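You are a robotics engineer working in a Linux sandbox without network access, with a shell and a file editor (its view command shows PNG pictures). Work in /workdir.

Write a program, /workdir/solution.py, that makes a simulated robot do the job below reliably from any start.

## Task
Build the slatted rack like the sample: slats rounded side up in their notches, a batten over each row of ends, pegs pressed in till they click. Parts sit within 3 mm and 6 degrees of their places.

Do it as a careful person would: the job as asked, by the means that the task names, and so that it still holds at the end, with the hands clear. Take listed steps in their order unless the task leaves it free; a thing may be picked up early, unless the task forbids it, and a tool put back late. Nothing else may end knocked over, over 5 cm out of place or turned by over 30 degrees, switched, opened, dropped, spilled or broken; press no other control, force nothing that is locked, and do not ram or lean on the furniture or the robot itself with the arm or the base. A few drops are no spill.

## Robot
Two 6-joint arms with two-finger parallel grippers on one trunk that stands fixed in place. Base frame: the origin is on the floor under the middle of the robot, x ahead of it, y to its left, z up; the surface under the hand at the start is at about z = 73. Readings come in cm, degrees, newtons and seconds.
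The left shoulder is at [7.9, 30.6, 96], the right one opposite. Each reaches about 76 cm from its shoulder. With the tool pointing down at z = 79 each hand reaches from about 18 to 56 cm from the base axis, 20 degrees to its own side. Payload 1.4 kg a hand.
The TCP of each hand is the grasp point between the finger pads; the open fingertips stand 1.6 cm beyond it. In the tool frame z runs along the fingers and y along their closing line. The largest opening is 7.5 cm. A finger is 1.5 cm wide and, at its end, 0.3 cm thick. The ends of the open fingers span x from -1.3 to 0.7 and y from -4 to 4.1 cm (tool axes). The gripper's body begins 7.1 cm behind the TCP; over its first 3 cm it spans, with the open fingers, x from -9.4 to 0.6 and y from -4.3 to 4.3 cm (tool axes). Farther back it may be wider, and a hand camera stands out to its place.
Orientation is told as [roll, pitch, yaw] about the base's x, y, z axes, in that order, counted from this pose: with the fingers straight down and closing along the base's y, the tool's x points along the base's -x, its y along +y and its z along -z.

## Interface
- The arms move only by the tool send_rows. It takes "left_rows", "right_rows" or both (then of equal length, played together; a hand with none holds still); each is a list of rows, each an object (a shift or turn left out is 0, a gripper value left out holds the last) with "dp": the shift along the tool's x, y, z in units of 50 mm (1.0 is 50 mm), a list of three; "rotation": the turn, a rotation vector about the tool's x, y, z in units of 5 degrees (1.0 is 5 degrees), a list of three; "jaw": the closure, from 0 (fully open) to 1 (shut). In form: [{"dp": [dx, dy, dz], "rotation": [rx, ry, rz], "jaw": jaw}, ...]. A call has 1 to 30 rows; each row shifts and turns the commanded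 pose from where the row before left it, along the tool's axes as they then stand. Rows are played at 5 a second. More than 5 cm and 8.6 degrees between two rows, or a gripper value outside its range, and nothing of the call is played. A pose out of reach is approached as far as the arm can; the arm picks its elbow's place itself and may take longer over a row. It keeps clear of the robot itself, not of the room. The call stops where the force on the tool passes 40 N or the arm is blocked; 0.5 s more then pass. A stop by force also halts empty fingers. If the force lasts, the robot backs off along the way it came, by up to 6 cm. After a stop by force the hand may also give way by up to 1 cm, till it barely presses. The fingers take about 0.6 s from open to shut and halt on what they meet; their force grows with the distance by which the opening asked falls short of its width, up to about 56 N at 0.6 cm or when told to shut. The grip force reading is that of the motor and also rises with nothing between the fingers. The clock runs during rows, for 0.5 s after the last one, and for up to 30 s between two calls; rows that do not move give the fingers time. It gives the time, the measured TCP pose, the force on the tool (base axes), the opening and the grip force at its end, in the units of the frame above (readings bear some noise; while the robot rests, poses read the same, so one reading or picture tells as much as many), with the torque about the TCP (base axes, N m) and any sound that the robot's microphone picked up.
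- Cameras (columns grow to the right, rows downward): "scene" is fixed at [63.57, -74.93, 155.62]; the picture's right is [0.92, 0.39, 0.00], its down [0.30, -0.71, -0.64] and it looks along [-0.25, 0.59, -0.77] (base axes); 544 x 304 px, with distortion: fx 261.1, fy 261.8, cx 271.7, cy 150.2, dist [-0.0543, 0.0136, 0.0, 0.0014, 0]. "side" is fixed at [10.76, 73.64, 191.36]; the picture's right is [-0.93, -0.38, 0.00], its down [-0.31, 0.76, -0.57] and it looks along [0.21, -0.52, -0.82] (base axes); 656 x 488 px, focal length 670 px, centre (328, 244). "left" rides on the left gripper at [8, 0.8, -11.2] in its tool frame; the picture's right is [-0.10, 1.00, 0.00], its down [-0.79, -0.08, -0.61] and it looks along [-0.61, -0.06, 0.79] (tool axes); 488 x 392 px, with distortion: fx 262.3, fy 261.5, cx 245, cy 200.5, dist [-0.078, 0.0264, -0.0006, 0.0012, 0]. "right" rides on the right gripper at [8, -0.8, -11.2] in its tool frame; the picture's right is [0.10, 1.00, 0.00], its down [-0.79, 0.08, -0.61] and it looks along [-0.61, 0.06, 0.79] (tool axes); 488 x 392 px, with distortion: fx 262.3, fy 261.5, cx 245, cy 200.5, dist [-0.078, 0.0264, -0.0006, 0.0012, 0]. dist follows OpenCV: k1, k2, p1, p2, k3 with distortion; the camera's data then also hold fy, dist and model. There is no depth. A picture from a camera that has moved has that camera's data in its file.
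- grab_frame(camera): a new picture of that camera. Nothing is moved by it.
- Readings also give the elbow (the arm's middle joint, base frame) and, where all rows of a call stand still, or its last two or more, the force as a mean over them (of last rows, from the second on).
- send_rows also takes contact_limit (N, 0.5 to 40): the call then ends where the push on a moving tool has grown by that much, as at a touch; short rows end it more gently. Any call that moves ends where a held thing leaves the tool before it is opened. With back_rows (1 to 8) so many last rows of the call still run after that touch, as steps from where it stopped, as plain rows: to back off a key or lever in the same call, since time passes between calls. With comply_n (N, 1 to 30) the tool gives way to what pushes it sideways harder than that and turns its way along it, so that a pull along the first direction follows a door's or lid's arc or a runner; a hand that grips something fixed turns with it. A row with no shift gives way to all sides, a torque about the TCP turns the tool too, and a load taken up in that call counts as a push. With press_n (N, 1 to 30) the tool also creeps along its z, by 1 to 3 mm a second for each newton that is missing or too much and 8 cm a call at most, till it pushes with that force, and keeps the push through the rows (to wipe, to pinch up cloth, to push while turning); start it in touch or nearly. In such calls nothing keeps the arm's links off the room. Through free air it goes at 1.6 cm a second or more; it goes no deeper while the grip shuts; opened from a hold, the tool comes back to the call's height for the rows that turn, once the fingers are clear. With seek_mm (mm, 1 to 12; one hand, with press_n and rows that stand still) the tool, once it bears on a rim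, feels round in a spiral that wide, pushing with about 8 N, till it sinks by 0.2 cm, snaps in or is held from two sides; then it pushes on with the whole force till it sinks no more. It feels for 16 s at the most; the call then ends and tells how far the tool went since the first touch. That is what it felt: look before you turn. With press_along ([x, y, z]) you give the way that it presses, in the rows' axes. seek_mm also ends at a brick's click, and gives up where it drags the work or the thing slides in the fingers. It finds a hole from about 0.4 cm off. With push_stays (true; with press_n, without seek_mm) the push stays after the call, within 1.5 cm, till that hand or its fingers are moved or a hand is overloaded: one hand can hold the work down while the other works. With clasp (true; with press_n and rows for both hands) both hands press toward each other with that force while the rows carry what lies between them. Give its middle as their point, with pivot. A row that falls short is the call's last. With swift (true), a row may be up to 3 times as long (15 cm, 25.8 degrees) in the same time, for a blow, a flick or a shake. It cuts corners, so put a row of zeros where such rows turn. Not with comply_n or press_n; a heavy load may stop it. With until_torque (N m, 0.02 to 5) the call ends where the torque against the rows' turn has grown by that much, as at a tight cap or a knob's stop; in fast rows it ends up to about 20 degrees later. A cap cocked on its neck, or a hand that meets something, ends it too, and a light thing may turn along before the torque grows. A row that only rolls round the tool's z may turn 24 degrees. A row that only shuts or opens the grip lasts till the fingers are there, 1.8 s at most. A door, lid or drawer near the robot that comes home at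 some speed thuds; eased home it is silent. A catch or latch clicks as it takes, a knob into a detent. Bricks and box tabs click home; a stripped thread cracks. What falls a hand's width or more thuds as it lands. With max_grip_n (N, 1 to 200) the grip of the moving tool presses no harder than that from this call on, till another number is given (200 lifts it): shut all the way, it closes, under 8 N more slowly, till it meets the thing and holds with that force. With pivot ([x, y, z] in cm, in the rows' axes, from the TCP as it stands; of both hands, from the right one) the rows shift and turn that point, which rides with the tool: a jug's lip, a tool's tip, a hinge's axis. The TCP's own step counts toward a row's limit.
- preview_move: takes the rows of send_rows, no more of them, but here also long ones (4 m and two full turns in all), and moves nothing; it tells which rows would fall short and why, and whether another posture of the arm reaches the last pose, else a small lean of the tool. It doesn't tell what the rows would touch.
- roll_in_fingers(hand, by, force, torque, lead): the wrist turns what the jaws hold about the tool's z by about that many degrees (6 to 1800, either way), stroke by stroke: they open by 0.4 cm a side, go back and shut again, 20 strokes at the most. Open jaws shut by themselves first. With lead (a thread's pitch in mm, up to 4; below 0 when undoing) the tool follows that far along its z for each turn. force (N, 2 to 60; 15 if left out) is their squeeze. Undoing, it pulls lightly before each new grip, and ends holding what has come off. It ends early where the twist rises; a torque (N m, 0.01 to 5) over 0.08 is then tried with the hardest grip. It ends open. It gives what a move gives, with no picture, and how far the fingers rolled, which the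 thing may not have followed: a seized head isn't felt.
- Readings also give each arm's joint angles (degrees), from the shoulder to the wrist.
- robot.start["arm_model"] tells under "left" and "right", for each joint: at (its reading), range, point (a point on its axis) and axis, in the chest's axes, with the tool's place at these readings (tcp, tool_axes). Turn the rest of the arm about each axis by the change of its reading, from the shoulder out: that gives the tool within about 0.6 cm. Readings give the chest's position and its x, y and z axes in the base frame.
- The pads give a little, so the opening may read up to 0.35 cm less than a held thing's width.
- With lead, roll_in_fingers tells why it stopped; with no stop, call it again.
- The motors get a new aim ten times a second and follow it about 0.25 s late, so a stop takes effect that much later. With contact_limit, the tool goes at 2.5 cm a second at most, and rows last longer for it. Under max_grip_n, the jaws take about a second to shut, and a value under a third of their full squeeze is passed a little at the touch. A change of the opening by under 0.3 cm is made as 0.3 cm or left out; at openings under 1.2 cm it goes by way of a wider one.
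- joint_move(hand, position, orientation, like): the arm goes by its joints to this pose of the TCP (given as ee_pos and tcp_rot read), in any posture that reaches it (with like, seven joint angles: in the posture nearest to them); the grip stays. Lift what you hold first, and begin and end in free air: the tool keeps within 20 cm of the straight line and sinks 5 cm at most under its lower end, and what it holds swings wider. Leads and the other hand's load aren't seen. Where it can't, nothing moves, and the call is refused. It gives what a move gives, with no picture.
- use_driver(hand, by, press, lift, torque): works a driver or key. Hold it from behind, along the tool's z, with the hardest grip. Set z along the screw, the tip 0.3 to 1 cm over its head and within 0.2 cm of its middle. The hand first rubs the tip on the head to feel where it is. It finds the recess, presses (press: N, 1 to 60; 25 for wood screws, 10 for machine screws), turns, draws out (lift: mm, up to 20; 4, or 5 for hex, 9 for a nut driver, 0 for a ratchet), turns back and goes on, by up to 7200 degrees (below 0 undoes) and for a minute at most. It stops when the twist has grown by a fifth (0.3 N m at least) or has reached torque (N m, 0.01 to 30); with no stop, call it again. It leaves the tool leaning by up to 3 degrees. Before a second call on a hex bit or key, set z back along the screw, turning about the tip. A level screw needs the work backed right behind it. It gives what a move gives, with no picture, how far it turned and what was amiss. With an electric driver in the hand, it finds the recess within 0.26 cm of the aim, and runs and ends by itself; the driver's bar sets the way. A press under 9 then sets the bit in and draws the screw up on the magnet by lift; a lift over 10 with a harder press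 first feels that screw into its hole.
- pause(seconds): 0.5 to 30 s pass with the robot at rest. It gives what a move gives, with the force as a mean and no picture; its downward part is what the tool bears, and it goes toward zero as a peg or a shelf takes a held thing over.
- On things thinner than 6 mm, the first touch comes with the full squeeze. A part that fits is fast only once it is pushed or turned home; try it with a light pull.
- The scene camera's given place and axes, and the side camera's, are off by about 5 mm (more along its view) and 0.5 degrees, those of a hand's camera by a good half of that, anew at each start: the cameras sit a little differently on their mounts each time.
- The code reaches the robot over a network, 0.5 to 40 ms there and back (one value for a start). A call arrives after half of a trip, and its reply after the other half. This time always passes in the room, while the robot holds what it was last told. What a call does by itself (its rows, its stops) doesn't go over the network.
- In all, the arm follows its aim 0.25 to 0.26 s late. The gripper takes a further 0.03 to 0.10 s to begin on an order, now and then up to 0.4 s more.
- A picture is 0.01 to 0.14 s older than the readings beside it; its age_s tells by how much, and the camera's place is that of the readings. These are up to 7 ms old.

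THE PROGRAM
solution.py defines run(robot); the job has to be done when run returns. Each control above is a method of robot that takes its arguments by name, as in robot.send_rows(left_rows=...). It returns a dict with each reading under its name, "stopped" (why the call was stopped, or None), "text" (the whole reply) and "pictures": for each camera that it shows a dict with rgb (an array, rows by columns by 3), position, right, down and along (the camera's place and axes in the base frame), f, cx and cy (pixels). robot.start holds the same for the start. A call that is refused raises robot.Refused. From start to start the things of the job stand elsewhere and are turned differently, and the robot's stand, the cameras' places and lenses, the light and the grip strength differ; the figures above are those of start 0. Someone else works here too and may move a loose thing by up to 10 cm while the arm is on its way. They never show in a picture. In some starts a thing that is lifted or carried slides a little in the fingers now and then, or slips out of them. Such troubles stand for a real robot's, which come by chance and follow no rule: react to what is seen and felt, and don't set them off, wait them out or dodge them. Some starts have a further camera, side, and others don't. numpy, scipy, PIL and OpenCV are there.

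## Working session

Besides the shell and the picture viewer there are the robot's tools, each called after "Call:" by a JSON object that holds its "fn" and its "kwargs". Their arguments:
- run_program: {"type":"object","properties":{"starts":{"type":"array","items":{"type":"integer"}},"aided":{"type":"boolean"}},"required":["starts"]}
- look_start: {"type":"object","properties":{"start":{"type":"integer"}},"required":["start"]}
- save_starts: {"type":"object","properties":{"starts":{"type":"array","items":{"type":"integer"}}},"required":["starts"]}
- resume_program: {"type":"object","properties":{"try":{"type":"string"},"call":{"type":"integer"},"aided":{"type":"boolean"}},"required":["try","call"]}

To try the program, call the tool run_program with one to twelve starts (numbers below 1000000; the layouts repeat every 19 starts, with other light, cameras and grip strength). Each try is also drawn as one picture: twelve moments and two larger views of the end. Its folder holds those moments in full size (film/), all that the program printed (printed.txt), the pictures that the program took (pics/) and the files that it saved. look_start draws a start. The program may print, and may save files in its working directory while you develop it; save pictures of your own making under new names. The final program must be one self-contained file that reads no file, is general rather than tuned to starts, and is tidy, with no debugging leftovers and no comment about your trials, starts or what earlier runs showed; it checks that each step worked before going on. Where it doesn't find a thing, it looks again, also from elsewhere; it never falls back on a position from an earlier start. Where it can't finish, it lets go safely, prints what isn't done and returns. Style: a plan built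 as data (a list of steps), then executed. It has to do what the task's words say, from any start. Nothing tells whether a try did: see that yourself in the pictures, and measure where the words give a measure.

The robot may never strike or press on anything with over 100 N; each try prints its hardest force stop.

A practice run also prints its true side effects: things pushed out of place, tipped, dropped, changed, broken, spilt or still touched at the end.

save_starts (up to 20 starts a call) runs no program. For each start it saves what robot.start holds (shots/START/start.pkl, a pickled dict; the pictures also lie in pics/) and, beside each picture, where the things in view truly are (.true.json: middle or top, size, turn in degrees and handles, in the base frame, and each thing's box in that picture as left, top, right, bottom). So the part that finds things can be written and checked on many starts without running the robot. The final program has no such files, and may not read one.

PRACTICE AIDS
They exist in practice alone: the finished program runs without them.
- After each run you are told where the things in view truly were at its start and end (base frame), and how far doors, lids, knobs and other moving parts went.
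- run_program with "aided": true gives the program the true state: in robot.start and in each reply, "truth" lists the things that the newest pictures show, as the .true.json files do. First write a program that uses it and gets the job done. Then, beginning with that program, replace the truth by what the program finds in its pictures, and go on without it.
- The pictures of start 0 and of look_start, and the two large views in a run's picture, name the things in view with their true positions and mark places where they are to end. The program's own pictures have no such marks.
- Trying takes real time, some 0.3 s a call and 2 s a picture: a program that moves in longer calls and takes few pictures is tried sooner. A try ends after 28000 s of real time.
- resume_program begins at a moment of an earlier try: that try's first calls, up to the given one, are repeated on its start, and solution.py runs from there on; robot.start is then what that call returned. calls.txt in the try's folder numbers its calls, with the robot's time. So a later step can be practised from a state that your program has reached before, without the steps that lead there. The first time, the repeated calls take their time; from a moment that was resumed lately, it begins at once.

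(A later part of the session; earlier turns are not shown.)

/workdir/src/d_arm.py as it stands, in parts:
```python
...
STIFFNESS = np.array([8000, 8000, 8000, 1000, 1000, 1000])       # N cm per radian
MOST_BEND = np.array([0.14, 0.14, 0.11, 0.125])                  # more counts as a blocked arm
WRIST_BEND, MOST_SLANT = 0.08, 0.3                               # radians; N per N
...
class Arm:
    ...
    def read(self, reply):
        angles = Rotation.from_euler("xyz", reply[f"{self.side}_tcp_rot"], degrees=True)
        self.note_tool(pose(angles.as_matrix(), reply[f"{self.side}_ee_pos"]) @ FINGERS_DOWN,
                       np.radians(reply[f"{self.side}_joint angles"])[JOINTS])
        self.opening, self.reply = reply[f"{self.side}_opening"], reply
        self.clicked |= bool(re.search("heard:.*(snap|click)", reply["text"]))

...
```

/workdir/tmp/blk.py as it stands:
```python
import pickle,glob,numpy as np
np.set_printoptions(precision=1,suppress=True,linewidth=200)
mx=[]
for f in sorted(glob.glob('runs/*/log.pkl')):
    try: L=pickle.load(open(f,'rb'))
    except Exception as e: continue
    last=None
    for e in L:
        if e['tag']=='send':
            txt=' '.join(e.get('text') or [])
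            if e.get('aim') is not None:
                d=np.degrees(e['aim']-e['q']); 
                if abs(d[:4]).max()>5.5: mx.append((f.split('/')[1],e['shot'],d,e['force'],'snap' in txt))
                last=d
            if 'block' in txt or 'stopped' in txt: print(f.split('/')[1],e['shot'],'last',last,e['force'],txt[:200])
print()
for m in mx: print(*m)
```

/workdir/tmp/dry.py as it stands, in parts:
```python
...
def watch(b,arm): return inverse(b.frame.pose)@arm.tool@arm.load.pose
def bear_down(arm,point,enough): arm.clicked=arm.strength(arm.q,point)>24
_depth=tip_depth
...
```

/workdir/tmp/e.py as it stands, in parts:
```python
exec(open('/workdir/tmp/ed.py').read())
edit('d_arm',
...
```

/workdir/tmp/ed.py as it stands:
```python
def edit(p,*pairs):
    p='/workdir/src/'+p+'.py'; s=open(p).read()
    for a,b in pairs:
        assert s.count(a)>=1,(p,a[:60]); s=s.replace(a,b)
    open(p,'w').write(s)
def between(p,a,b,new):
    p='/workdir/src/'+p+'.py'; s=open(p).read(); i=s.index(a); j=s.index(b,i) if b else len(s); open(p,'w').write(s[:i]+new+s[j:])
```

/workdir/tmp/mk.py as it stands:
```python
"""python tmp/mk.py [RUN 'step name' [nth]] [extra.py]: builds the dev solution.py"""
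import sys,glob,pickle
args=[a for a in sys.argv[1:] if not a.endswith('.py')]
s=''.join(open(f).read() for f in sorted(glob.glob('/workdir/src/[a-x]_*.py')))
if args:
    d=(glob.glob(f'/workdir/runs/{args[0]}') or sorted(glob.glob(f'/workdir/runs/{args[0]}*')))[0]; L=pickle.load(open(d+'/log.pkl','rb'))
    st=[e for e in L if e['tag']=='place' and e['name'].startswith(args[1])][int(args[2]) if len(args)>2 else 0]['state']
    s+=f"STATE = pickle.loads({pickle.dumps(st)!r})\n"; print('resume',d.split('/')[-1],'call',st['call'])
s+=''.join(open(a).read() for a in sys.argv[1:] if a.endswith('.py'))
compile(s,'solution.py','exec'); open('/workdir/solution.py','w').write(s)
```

```bash
cd /workdir && sed -i "s/    last=None/    last=None\n    if not L or not isinstance(L[0],dict): continue/" tmp/blk.py && python tmp/blk.py | cut -c1-240 | head -190
```

```text
012_start0 50 last [-0.1  1.2 -0.6  0.1  0.5 -0.1] [-0.9, 0.4, -1.6] stopped in row 8 (right hand): the held thing left the tool; the commanded pose is now the measured one
019_start0 19 last [-0.1 -0.  -0.8 -2.4 -3.   0.5] [-0.9, -0.2, 0.5] stops so far: 1, the hardest at 46 N stopped in row 8 (right hand): the force on the tool passed its limit at 46 N (the readings are from after the stop); the commanded po
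020_start0 42 last [-0.1 -1.1  0.5  0.5  0.2 -0.2] [-1.1, -1.4, -0.4] stopped in row 13 (right hand): the held thing left the tool; the commanded pose is now the measured one
022_start0 39 last [-0.   5.3  1.1  8.6  1.7  0. ] [1.8, -0.3, 2.8] stops so far: 1 stopped in row 7 (right hand): the arm was blocked; the commanded pose is now the measured one
023_start0 16 last [  0.9 -68.5  49.8 -12.7   1.8  -1.1] [2.2, 0.7, 3.2] stops so far: 1 stopped in row 30 (right hand): the arm was blocked (hand on something outside); the commanded pose is now the measured one
024_start0 25 last [-0.   5.4  1.5  8.8  0.9  0.3] [1.2, -0.4, 1.7] stops so far: 1 stopped in row 3 (right hand): the arm was blocked; the commanded pose is now the measured one
027_start1 148 last [-0.   5.9  3.3  8.4  0.6  0.3] [-1.5, -0.1, 2.9] stops so far: 1 stopped in row 3 (left hand): the arm was blocked; the commanded pose is now the measured one
027_start1 157 last [ 0.1  5.1  2.4  8.1 -0.9  0.3] [0.8, 0.3, 0.4] stops so far: 2 stopped in row 3 (left hand): the arm was blocked (hand on something outside); the commanded pose is now the measured one
027_start1 166 last [-0.1  4.7  2.6  7.9 -0.7 -0. ] [0.3, -0.7, 0.1] stops so far: 3 stopped in row 3 (left hand): the arm was blocked (hand on something outside); the commanded pose is now the measured one
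027_start1 175 last [-0.   4.8  2.9  7.4 -0.6  0.1] [-0.3, 0.5, 0.4] stops so far: 4 stopped in row 3 (left hand): the arm was blocked (hand on something outside); the commanded pose is now the measured one
027_start1 184 last [ 0.   4.6  2.9  8.1 -1.  -0.1] [1.1, 0.6, -0.1] stops so far: 5 stopped in row 3 (left hand): the arm was blocked (hand on something outside); the commanded pose is now the measured one
027_start1 193 last [ 0.   4.7  3.2  7.6 -0.7  0.2] [-0.6, -0.4, 0.3] stops so far: 6 stopped in row 3 (left hand): the arm was blocked (hand on something outside); the commanded pose is now the measured one
027_start1 202 last [ 0.   3.6  1.7  6.6 -0.5  0. ] [0.2, -0.4, 0.5] stops so far: 7 stopped in row 3 (left hand): the arm was blocked (hand on something outside); the commanded pose is now the measured one
027_start5 18 last [ 0.3  0.7 -0.  -0.4  0.1  0.3] [0.0, 0.0, -2.1] stopped in row 8 (right hand): the held thing left the tool; the commanded pose is now the measured one
027_start5 159 last [-0.5  4.9  7.   4.2  4.9 -0.1] [2.1, -0.6, 0.3] stops so far: 1 stopped in row 1 (left hand): the arm was blocked; the commanded pose is now the measured one
029_start1 9 last [-0.2  2.1  1.9  3.3 -0.3 -0.1] [-0.2, 0.2, 0.8] stops so far: 2 stopped in row 4 (left hand): the arm was blocked (hand on something outside); the commanded pose is now the measured one
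030_start1 9 last [-0.1  1.5  0.5 -0.2  0.5  0.5] [-0.4, -0.1, 1.6] stops so far: 2 stopped in row 20 (left hand): the arm was blocked (hand on something outside); the commanded pose is now the measured one
031_start1 9 last [-0.   4.9  2.5  8.2 -0.4  0. ] [0.6, -0.1, 0.3] stops so far: 2 stopped in row 3 (left hand): the arm was blocked (hand on something outside); the commanded pose is now the measured one
032_start1 17 last [-0.5  6.   2.6  7.9 -0.3 -0.1] [-2.1, 0.7, 2.8] stops so far: 1 stopped in row 3 (left hand): the arm was blocked; the commanded pose is now the measured one
033_start1 18 last [-1.5  8.2  3.3  6.5  1.7 -0.7] [-2.7, -0.1, 2.9] stops so far: 1 stopped in row 3 (left hand): the arm was blocked; the commanded pose is now the measured one

012_start0 40 [ 2.9  6.3 -5.7 -0.7  1.7  2.5] [-2.9, 3.7, -0.7] False
012_start0 61 [ 6.1  5.5 -2.6 -3.8  3.4  6.6] [-0.5, 0.1, -0.3] False
015_start0 67 [ 3.2  6.6 -6.1 -0.5  2.   2.6] [-2.6, 3.8, 0.4] False
016_start0 59 [ 7.9  6.6 -2.7 -5.5  4.2  8.6] [-2.8, -0.4, -0.3] False
017_start0 12 [-17.1   9.2   0.5 -10.  -26.3  33.6] [-5.5, -0.4, -0.6] False
017_start0 16 [ 16.9  -8.6  -3.6  11.9  24.9 -33.7] [1.3, 0.6, 0.8] False
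017_start0 17 [-17.1   6.9   5.6 -13.1 -25.6  33.6] [0.2, 0.1, 0.4] False
017_start0 22 [ 16.7  -8.   -4.   11.8  24.6 -33.8] [-1.1, -1.0, -1.4] False
017_start0 23 [-17.    6.5   6.2 -13.5 -25.5  34.1] [1.4, -0.4, 0.3] False
017_start0 28 [  5.1  -6.9  15.7 -22.1  29.6 -46.3] [3.4, -1.1, -0.1] False
018_start0 12 [-17.9   9.8   0.8 -10.6 -27.5  35. ] [-1.8, 0.0, 0.8] False
018_start0 14 [ 17.3 -10.2   0.2   9.9  25.5 -33.5] [3.9, 1.2, -0.7] False
018_start0 15 [-17.2   9.4   0.5 -10.2 -26.1  33.7] [-3.7, 0.6, -0.7] False
018_start0 17 [ 17.4  -9.6  -0.7  10.4  25.9 -33.5] [2.8, 0.5, -1.2] False
018_start0 18 [-18.1   9.2   1.5 -10.8 -26.9  34.9] [-2.7, 0.2, 0.0] False
018_start0 21 [ 17.6 -10.   -1.5  11.4  26.1 -33.2] [-2.4, -0.7, -0.9] False
018_start0 22 [-18.3   9.5   1.6 -11.4 -27.7  35. ] [-5.4, 0.1, -0.3] False
018_start0 25 [  6.8 -13.6  22.  -23.8  36.7 -54.2] [3.6, -0.8, -0.7] False
019_start0 12 [  3.8  -7.5  34.3 -32.8  25.3 -52.3] [0.9, 1.2, 0.5] False
019_start0 17 [  0.1   4.7   1.7   6.3 -16.3  -0.2] [-0.8, 0.3, 18.7] False
019_start0 18 [  0.1   5.1   2.1   7.1 -18.1  -0.2] [-0.7, -2.2, 21.0] False
019_start0 18 [  0.1   5.9   2.3   7.3 -20.6  -0.4] [0.0, -0.4, 23.8] False
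019_start0 18 [  0.1   6.4   2.5   8.7 -23.2  -0.4] [0.3, -0.1, 26.2] False
019_start0 18 [  0.    4.7   1.8   6.6 -16.2  -0.3] [-0.5, 0.1, 20.1] False
019_start0 19 [-12.   -0.9  -1.7  -2.9 -29.3  19.6] [-4.0, 0.1, 12.2] True
020_start0 12 [-17.2   8.4   1.2 -10.4 -25.9  33.4] [0.5, 0.1, 0.2] False
020_start0 28 [-7.9  0.7  5.9 -0.8 -7.2  7.3] [1.0, 0.0, -0.1] False
020_start0 31 [ 6.3 -2.  -3.5 -0.3  6.1 -6.9] [2.4, -0.1, -0.2] False
020_start0 32 [-6.9  0.4  5.7 -1.  -6.6  6.5] [-0.6, 0.1, 1.2] False
020_start0 34 [ 6.4 -1.6 -4.   0.1  6.4 -6.7] [-1.9, -1.5, -1.8] False
020_start0 35 [-6.8  0.8  5.4 -0.6 -6.5  6.4] [1.0, 0.3, -0.5] False
022_start0 12 [  0.4  11.2 -12.5   5.  -16.8  10.6] [-2.3, 0.2, -0.9] False
022_start0 14 [ 17.8 -10.6   0.5   8.5  26.7 -34.4] [-2.6, -0.7, 0.0] False
022_start0 15 [-17.7  10.3  -1.5  -9.4 -27.7  34.6] [-1.5, 0.9, 0.7] False
022_start0 17 [  5.8   2.3   0.1  -5.7  30.2 -11.4] [-0.1, 0.9, 0.2] False
022_start0 29 [  6.2  25.2 -40.4  17.2 -11.4  93.7] [-1.7, 0.7, -0.2] False
022_start0 37 [ 10.   14.5 -19.9 -23.7  -3.4 -14.9] [-2.9, -1.8, -0.1] False
022_start0 39 [0.  3.1 1.4 5.8 1.3 0.3] [1.9, 0.4, 4.7] False
022_start0 39 [-0.   5.3  1.1  8.6  1.7  0. ] [1.0, 0.2, 11.0] False
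023_start0 12 [  0.5  11.3 -13.4   6.1 -16.5  11.3] [-3.5, 0.6, 0.7] False
023_start0 14 [-0.1  5.6  2.1  2.6 13.6 -0.4] [0.5, 0.0, 14.6] False
023_start0 15 [  0.9 -68.5  49.8 -12.7   1.8  -1.1] [3.0, 1.4, -0.4] False
024_start0 12 [  0.4  11.5 -13.7   6.2 -16.7  10.7] [-4.4, 1.9, -0.4] False
024_start0 15 [ 0.1  6.   2.6  1.  14.3  0. ] [0.7, -1.6, 15.2] False
024_start0 15 [ 0.2  6.2  2.1  1.6 14.4 -0. ] [2.0, -2.1, 17.2] False
024_start0 20 [  9.5  18.8 -27.6 -19.5   1.7 -10.7] [-4.6, -2.1, 0.5] False
024_start0 25 [-0.   3.6  0.8  6.5  0.7  0.3] [2.5, 2.0, 4.5] False
024_start0 25 [-0.1  3.6  0.4  6.8  0.6  0.3] [-0.3, -0.5, 4.2] False
024_start0 25 [-0.   5.4  1.5  8.8  0.9  0.3] [-2.7, -1.9, 6.3] False
024_start0 34 [ 0.1  5.6  3.4  4.8  0.1 -0.1] [0.5, -0.2, 11.5] False
024_start0 39 [ -10.6    3.9  -25.    25.    -5.5 -115.5] [-0.8, 0.1, 0.7] False
024_start0 46 [20.6  7.  -3.5 -0.7  8.9 70. ] [-0.7, -0.6, -0.1] False
024_start0 49 [ -3.    1.5   2.9  -7.9 -11.6  -3.6] [1.3, 0.8, -0.6] False
024_start0 52 [  2.6   5.5  -5.8  -0.4 -10.8 -25.1] [-5.1, -4.4, -0.2] False
027_start1 48 [ 3.6  7.9 -9.   1.3  2.1  3.7] [-3.4, -3.1, -0.4] False
027_start1 134 [-13.6  21.6 -36.2  -3.8 -34.8   4.4] [-3.5, -1.0, -0.5] False
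027_start1 137 [-0.   4.6  0.6  6.1  4.3  0.2] [-2.4, 1.5, 7.7] False
027_start1 137 [0.  5.9 1.9 7.1 6.  0.1] [-0.2, 0.0, 10.8] True
027_start1 137 [0.1 5.9 1.7 7.3 6.  0.2] [3.3, -0.9, 13.3] False
027_start1 142 [ 8.3 -5.  11.1 -7.   0.4  0. ] [3.7, 2.1, -0.9] False
027_start1 145 [ -4.1  20.1 -39.7   0.4  16.2 -40.3] [-3.1, 0.7, 0.3] False
027_start1 148 [-0.   3.4  0.4  5.9  0.4  0.2] [-3.6, 0.6, 3.9] False
027_start1 148 [-0.1  4.8  2.1  7.1  0.4  0.1] [2.8, -0.8, 7.4] False
027_start1 148 [-0.1  4.8  1.8  7.3  0.4  0.2] [-0.1, -0.1, 9.5] False
027_start1 148 [-0.   5.9  3.3  8.4  0.6  0.3] [-3.1, -0.1, 10.5] False
027_start1 157 [ 0.1  3.8  1.4  5.8 -0.8  0.1] [0.0, -0.3, 6.9] False
027_start1 157 [ 0.   3.8  1.3  5.8 -0.8  0. ] [-2.0, 0.1, 8.0] False
027_start1 157 [ 0.1  5.1  2.4  8.1 -0.9  0.3] [1.2, 0.4, 9.2] False
027_start1 166 [ 0.   3.5  1.6  5.8 -0.6  0.1] [-1.9, 0.5, 6.9] False
027_start1 166 [-0.   3.4  1.8  5.8 -0.3  0.1] [0.2, 0.1, 7.0] False
027_start1 166 [-0.   4.8  2.6  7.7 -0.5  0. ] [0.4, -0.5, 8.1] False
027_start1 166 [-0.1  4.7  2.6  7.9 -0.7 -0. ] [-2.5, 0.6, 9.0] False
027_start1 175 [-0.1  3.5  1.7  6.  -0.6  0. ] [2.9, -0.5, 7.2] False
027_start1 175 [-0.   4.8  2.9  7.4 -0.6  0.1] [-4.0, 1.2, 7.1] False
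027_start1 184 [ 0.1  3.3  2.   5.7 -0.5  0.2] [3.3, -0.4, 7.2] False
027_start1 184 [ 0.1  3.2  2.1  5.9 -0.4  0.1] [-0.6, 0.2, 7.5] False
027_start1 184 [ 0.   4.6  2.9  8.1 -1.  -0.1] [2.3, -1.5, 9.3] False
027_start1 193 [-0.1  3.4  1.8  6.2 -0.7 -0.2] [-0.6, -0.1, 8.3] False
027_start1 193 [ 0.   3.5  1.7  6.4 -0.6 -0.1] [-0.3, 0.3, 6.5] False
027_start1 193 [ 0.   4.7  3.2  7.6 -0.7  0.2] [-0.4, -0.1, 9.0] False
027_start1 202 [-0.   3.6  1.8  6.4 -0.5  0.1] [2.8, -0.5, 7.0] False
027_start1 202 [ 0.   3.6  1.7  6.6 -0.5  0. ] [0.9, 0.1, 7.5] False
027_start10 40 [ 8.6  8.7 -2.5 -6.4  3.7  6.9] [-1.4, 1.7, 0.1] False
027_start10 70 [  5.8   5.6   4.3 -10.1   2.5   5.7] [1.1, -0.4, 1.5] False
027_start11 49 [ 4.4  7.3 -4.3 -3.5  3.   4. ] [-5.0, -4.1, 0.2] False
027_start11 63 [ 5.9  5.1  3.6 -8.6  2.7  3.8] [0.2, 0.9, -0.5] False
027_start12 27 [ 8.4  5.6 -6.8 -3.3  4.5 30.1] [-0.5, 0.0, -0.1] False
027_start12 58 [ -1.2   6.7 -11.5   8.1  -2.   -0.3] [-4.0, -4.1, 0.0] False
027_start12 63 [12.6  7.2 -8.  -6.6  9.1 33.9] [-4.4, 1.7, 0.1] False
027_start2 82 [  5.4  11.1 -11.2   0.2   2.2   4.2] [-1.8, 1.8, -1.0] False
027_start2 103 [ 5.7  8.  -2.6 -6.3  2.6  6. ] [-0.4, 0.1, -0.5] False
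027_start3 56 [ 5.7  5.7 -6.2  0.4  2.4  5. ] [-3.1, -1.6, 0.0] False
027_start3 115 [ 45.4  16.3 -41.   -4.9  -5.7 -71.9] [-3.1, 2.8, 0.2] False
027_start3 115 [  9.3   4.   -8.7  -1.2  -1.5 -14.8] [-4.3, -0.8, 0.0] False
027_start3 118 [-0.1  6.   1.1  4.2  4.8 -0. ] [2.7, 0.2, 13.1] False
027_start3 118 [0.  5.8 1.2 4.1 4.9 0.2] [-2.4, 0.1, 13.4] False
027_start3 118 [-0.1  6.9  2.1  4.5  5.9  0. ] [-0.2, 0.6, 15.3] False
027_start3 118 [0.  6.9 2.  4.6 6.  0.1] [1.8, -0.4, 15.2] False
027_start3 118 [-0.1  8.   2.7  5.   7.   0.2] [0.4, 0.0, 17.5] False
027_start3 118 [-0.1  8.   2.7  5.1  7.  -0. ] [0.2, 0.0, 19.4] False
027_start3 118 [0.  8.4 2.9 6.5 8.1 0.5] [-1.3, 0.5, 17.7] True
027_start3 118 [-0.   8.4  2.8  6.4  8.1  0.5] [0.9, 0.0, 19.5] False
027_start4 49 [  4.   12.5 -14.8   3.2   3.4   2.8] [-2.1, 3.0, -0.3] False
027_start4 52 [ -6.3  -3.8  11.7 -11.1  -4.4  -5.1] [1.4, -1.0, -1.5] False
027_start4 70 [ 17.7  10.5   2.7 -13.8  11.2  16.6] [-0.8, -1.4, -0.7] False
027_start4 80 [-1.   3.9 -6.4  4.  -1.4 -0.3] [-2.6, 3.0, 0.3] False
027_start4 159 [ 0.3 -0.4  2.9  6.7  0.5  0.2] [-2.0, -0.8, -0.4] False
027_start4 178 [-0.1  5.5  3.1  4.5 -0.2  0.1] [-0.5, 0.2, 13.7] False
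027_start4 178 [-0.1  6.8  3.5  5.7 -0.2  0.1] [1.8, 1.1, 15.7] False
027_start4 178 [-0.1  6.6  3.7  5.4 -0.3 -0. ] [-2.5, 0.5, 16.9] False
027_start4 178 [-0.   7.8  4.1  6.5 -0.3  0.1] [-2.3, 1.2, 18.6] False
027_start4 178 [-0.1  7.8  4.   6.5 -0.2  0.1] [1.7, 1.1, 20.2] False
027_start5 145 [ 1.3  5.1 -6.8  0.3 -8.7  2.2] [-6.2, 0.7, 0.3] False
027_start5 148 [-0.   5.8  2.1  3.5 11.2  0.9] [-1.1, 0.2, 11.3] False
027_start5 156 [-13.2   0.    0.1 -14.  -17.5   4.3] [1.4, -1.3, 1.3] False
027_start5 159 [-0.5  4.9  7.   4.2  4.9 -0.1] [-2.9, 0.4, 15.0] False
027_start5 168 [ 0.1  5.4  2.8  5.7 -0.2  0. ] [-1.0, 0.9, 12.5] False
027_start5 168 [ 0.1  6.6  4.   6.3 -0.2  0. ] [-5.2, 1.3, 13.9] True
027_start5 168 [ 0.1  6.8  3.6  6.6 -0.2  0. ] [-0.6, 0.8, 16.5] False
027_start5 173 [ 12.2  16.8 -20.4  15.7  -8.6  89.3] [-0.8, 0.6, 0.0] False
027_start5 175 [-0.   3.8  3.  -6.7 11.4  0.4] [-1.4, 0.3, 14.7] True
027_start5 175 [ 0.   3.8  2.9 -6.5 11.4  0.3] [2.4, -0.4, 15.0] False
027_start6 27 [  3.8   3.3   6.  -10.4   3.5   6. ] [0.8, 0.1, 0.3] False
027_start6 34 [  4.4  16.4 -23.    7.8   4.2   3.6] [-2.4, 3.8, 0.7] False
027_start7 71 [ 7.8  5.3 -5.4 -1.   4.1  8.9] [-1.8, 1.8, -0.3] False
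027_start8 35 [  3.2   5.1   5.7 -11.4   1.8   2.4] [1.4, 0.2, 0.0] False
027_start8 56 [-4.2  1.9  7.  -9.8 -1.4 -3.2] [0.2, 0.8, -0.2] False
027_start8 84 [ 4.2  5.3 -6.5  1.3  2.7  6.3] [-1.3, 1.7, -0.9] False
027_start8 116 [-10.5  -1.7   7.6  -7.2  -4.8  10.8] [0.5, -2.8, -0.2] False
027_start8 119 [  48.6   23.8  -67.2   44.5    0.8 -141.2] [-1.3, 1.6, 0.0] False
027_start8 119 [ 18.    9.2 -25.   16.5   0.5 -52.1] [-3.0, 3.6, 0.2] False
027_start8 141 [ 0.2  5.7  2.2  3.8 -1.4  0.5] [-2.8, 0.9, 12.3] False
027_start8 141 [ 0.3  5.9  1.6  4.2 -1.4  0.6] [1.3, 0.1, 15.3] False
027_start8 141 [ 0.3  7.1  2.2  5.2 -1.8  0.4] [-2.8, -0.1, 18.4] False
027_start8 141 [ 0.2  6.6  3.2  4.3 -1.8  0.4] [-3.2, 1.0, 17.3] False
027_start8 141 [ 0.2  8.   3.3  5.3 -2.1  0.5] [-2.9, 2.4, 19.4] False
027_start8 141 [ 0.2  7.9  3.5  5.2 -2.1  0.5] [-1.1, 0.1, 20.4] False
027_start8 141 [ 0.3  9.1  3.8  6.1 -2.3  0.7] [-3.7, 2.0, 23.9] False
027_start8 141 [ 0.3  9.   4.1  5.7 -2.3  0.6] [-3.3, 1.4, 22.7] False
027_start8 141 [ 0.2  9.6  4.7  5.9 -2.5  0.7] [-1.8, 2.0, 26.0] False
027_start8 151 [ 0.2  5.8  1.9  4.1 -1.4  0.5] [0.8, 0.2, 14.9] False
027_start8 151 [ 0.2  5.8  1.9  4.1 -1.4  0.5] [-1.0, 2.4, 14.8] False
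027_start8 151 [ 0.3  6.7  3.   4.5 -1.6  0.7] [-0.5, -0.1, 16.7] False
027_start8 151 [ 0.3  6.7  3.   4.4 -1.7  0.6] [-1.5, 0.6, 17.0] False
027_start8 151 [ 0.2  7.5  4.3  4.5 -1.9  0.7] [-0.5, 1.0, 19.2] False
027_start8 151 [ 0.2  7.8  3.6  5.  -1.9  0.7] [-3.9, 1.5, 19.6] False
027_start8 151 [ 0.3  8.4  5.4  4.5 -2.3  0.7] [-2.4, 1.4, 23.3] False
027_start8 151 [ 0.2  8.7  4.5  5.1 -2.3  0.7] [-0.9, 0.1, 23.5] False
027_start8 151 [ 0.2  9.5  5.   5.4 -2.4  0.9] [-3.4, 0.9, 24.7] False
027_start8 161 [ 0.1  5.5  2.5  4.1 -1.6  0.4] [1.4, -0.2, 14.4] False
027_start8 161 [ 0.2  6.5  3.3  4.6 -1.9  0.4] [-2.2, 0.0, 16.5] False
027_start8 161 [ 0.1  6.5  3.3  4.6 -1.9  0.4] [-0.5, 0.0, 17.2] False
027_start8 161 [ 0.1  7.7  3.8  5.5 -2.2  0.5] [-0.4, 1.7, 20.3] False
027_start8 161 [ 0.   7.6  4.   5.2 -2.2  0.5] [-3.4, 1.7, 19.0] False
027_start8 161 [ 0.2  8.7  4.5  5.8 -2.4  0.6] [-1.6, -0.3, 22.2] False
027_start8 161 [ 0.2  8.5  5.2  5.4 -2.4  0.7] [-3.2, 2.2, 22.3] False
027_start8 161 [ 0.1  9.5  4.9  6.1 -2.7  0.6] [-2.7, 0.9, 25.6] False
027_start8 171 [-0.1  6.3  3.1  4.5 -1.8  0.5] [0.3, 0.7, 16.1] False
027_start8 171 [-0.2  6.2  3.4  4.2 -1.8  0.4] [-2.6, 1.4, 16.5] False
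027_start8 171 [ 0.1  7.6  3.3  5.4 -2.   0.6] [0.0, -0.7, 20.4] False
027_start8 171 [-0.1  8.6  4.1  5.7 -2.4  0.5] [-3.6, 0.7, 22.1] False
027_start8 171 [-0.1  8.2  4.8  5.2 -2.4  0.6] [-2.9, 1.3, 22.3] False
027_start8 171 [ 0.   9.2  4.6  5.8 -2.6  0.7] [-2.6, -0.1, 24.3] False
027_start8 181 [-0.1  5.6  2.1  4.2 -1.5  0.4] [-2.5, 1.7, 14.3] False
027_start8 181 [ 0.   5.8  1.8  4.4 -1.4  0.5] [-2.7, 1.2, 15.0] False
027_start8 181 [-0.   6.6  3.   4.7 -1.8  0.4] [-1.8, 0.5, 17.1] False
027_start8 181 [-0.1  6.7  2.8  4.8 -1.8  0.4] [-3.9, 1.0, 16.6] False
027_start8 181 [-0.   7.9  3.3  5.7 -2.   0.6] [-1.3, 0.7, 20.6] False
027_start8 181 [-0.1  7.7  3.8  5.3 -2.   0.5] [0.0, -0.8, 21.3] False
```

```bash
cd /workdir && python - <<'EOF'
exec(open('tmp/ed.py').read())
edit('d_arm',("MOST_BEND = np.array([0.14, 0.14, 0.11, 0.125])                  #","MOST_BEND = np.array([0.14, 0.165, 0.11, 0.125])                 #"))
EOF
sed -i 's/arm.strength(arm.q,point)>24/arm.strength(arm.q,point)>23/' tmp/dry.py; time OMP_NUM_THREADS=1 python tmp/dry.py
```

```text
0 (15): r22/1 r22/0 r22/0 l32/2 r22/0 r22/0 l22/0 l22/0 l22/1 r20/2 (3) (2) (0) l20/1 r-30/1:28 r-30/5:13 r30/5:32 [r-10,0/3] r-39/1:25 (3) P16:25 20s
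1 (15): r22/1 r22/0 r22/0 l22/1 r32/2 l22/0 l22/0 l22/0 l22/1 r20/5 (9) (2) (2) (2) (2) l20/1 [r10,0/2] r-39/7:24 [r10,0/2] l-39/5:19 r30/5:32 [r30,0/2] l-39/1:32 (11) P16:25 (10) 23s
2 (15): r22/1 r22/0 r22/0 l22/0 r22/0 l22/0 l22/0 l22/0 l22/1 l20/3 (4) (2) (2) l20/1 r-30/1:26 [r10,0/2] l-39/5:25 r30/7:32 [r38,0/7] l-39/1:23 P10:32 21s
3 (15): r22/1 r22/0 r22/0 l32/2 r22/0 l22/0 l22/0 l22/0 l22/1 r20/3 (5) (2) (2) (1) l20/1 r30/7:25 [r-10,0/2] r-30/5:11 [r25,0/8] l-30/4:11 r30/18:26 (5) P16:25 P10:32 (4) 22s
4 (15): r22/1 r22/0 r22/1 r42/7 r32/2 l32/2 l22/1 l22/0 l22/1 r20/4 (8) (2) (2) (2) (1) l20/1 [r10,0/2] r-39/7:24 [r30,0/3] l-30/5:11 r30/5:31 r-30/21:11 (11) P22:25 P10:27 (10) 21s
5 (15): r22/1 r22/0 r22/0 l32/2 r22/0 l22/1 l22/0 l22/0 l22/1 r20/4 (8) (2) (2) (2) (1) l20/1 [r-10,0/2] r-39/7:24 [r10,0/6] l-39/5:25 r30/5:32 r-39/11:18 P10:32 20s
6 (15): r32/3 r22/0 r22/0 l32/3 r22/0 l22/0 l22/0 l22/0 l22/1 r20/4 (8) (2) (2) (2) (1) l20/1 [r-10,0/2] r-39/7:25 [r-10,0/4] l-30/6:11 [r30,0/2] r-39/3:32 [r10,0/2] r-39/1:18 (9) P16:25 P10:32 (8) 24s
7 (15): r22/1 r22/0 r22/1 l22/0 r22/0 l22/2 l22/2 [l42,25/8] l22/0 l22/1 l20/2 (4) (2) (2) l20/1 r-30/7:25 [r30,0/2] l-39/5:26 r30/5:32 [r-10,0/3] r-30/2:11 P10:32 19s
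8 (15): r32/3 r22/0 r22/0 r32/2 r22/0 l22/0 l22/0 l12/2 l22/1 r20/2 (1) (1) l20/1 r30/5:27 [r-10,0/4] r-30/5:11 [r10,0/3] r-30/3:32 [r-10,0/7] r-39/1:28 (3) P16:25 20s
9 (15): r22/1 r22/0 r22/0 l22/0 r22/0 l22/0 l22/0 l22/15 l22/1 r20/3 (5) (2) (2) (1) l20/1 [r-10,0/2] r-39/7:26 [r10,0/7] l-39/5:25 r30/5:32 [r25,0/11] r-39/1:17 P10:32 21s
10 (15): r22/1 r22/0 r22/0 l22/1 r22/0 l22/0 l22/1 l22/0 l12/6 l20/1 l20/1 r30/6:26 [r-10,0/3] l-30/6:17 [r-10,0/3] l-30/3:11 [r10,0/10] l-30/2:16 P10:27 P10:32 P10:32 20s
11 (15): r22/1 r22/2 l22/2 l22/2 r32/2 l32/4 l22/9 r50/26 l22/1 l20/4 (8) (2) (2) (2) (1) l20/1 [r-10,0/2] r-39/7:25 [r10,0/2] l-39/5:25 [r-10,0/2] r-30/3:11 [r10,0/7] l-39/1:32 P10:30 28s
12 (15): r12/3 r22/0 r22/0 l22/2 r22/0 l22/0 l22/0 [l42,25/22] l22/0 l22/1 l20/5 (9) (2) (2) (2) (2) r20/1 [r-10,0/2] r-39/7:24 [r10,0/2] l-39/5:24 r30/7:32 [r-10,0/2] r-39/1:17 P10:31 21s
13 (15): r22/1 r22/0 r22/1 l32/4 r22/1 l22/0 l22/0 l32/2 l22/1 r20/4 (8) (2) (2) (2) (1) r20/1 r-30/4:25 [r10,0/2] l-39/5:22 r-39/3:32 [r10,0/2] r-39/1:18 (9) P16:25 P10:32 (8) 20s
14 (15): r22/1 r22/0 r22/0 l22/0 r22/0 l22/0 l22/0 l22/0 l22/1 l20/2 (4) (2) (2) l20/1 r-39/1:25 l30/6:25 r-30/3:32 l30/5:26 14s
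15 (15): r22/1 r22/0 r22/0 l32/3 r22/0 l22/1 l22/0 l22/0 l22/1 r20/4 (8) (2) (2) (2) (1) l20/1 r-39/3:25 [r10,0/2] l-39/5:23 r30/5:32 [r-10,0/2] r-39/1:17 (10) P16:25 P10:32 (9) 20s
16 (15): r22/1 r22/0 r22/0 l22/0 r22/0 l22/0 l22/0 l22/0 l22/1 r20/2 (1) (1) l20/1 r-39/3:28 r-39/3:16 r-30/3:32 [r-10,0/3] r-30/2:11 P22:25 P10:32 16s
17 (15): r22/1 r22/0 r22/0 l22/0 r22/0 l22/0 l12/2 l22/0 l22/3 l20/1 l20/1 r-39/7:26 [r-10,0/7] l-39/5:28 [r-10,0/8] r30/7:32 [r10,0/10] l-39/1:32 18s
18 (15): r22/1 r22/0 r22/0 l22/0 r22/0 l22/0 l22/0 l22/0 l22/1 r20/2 (4) (2) (2) l20/1 r-39/1:25 [l30,0/2] l-39/5:26 r-30/1:12 r-39/1:17 P10:32 P10:32 18s
real	3m13.495s
user	6m13.899s
sys	0m5.990s
```

```bash
cd /workdir && python tmp/mk.py && cp -r src tmp/src_034
```

```text
(no output)
```

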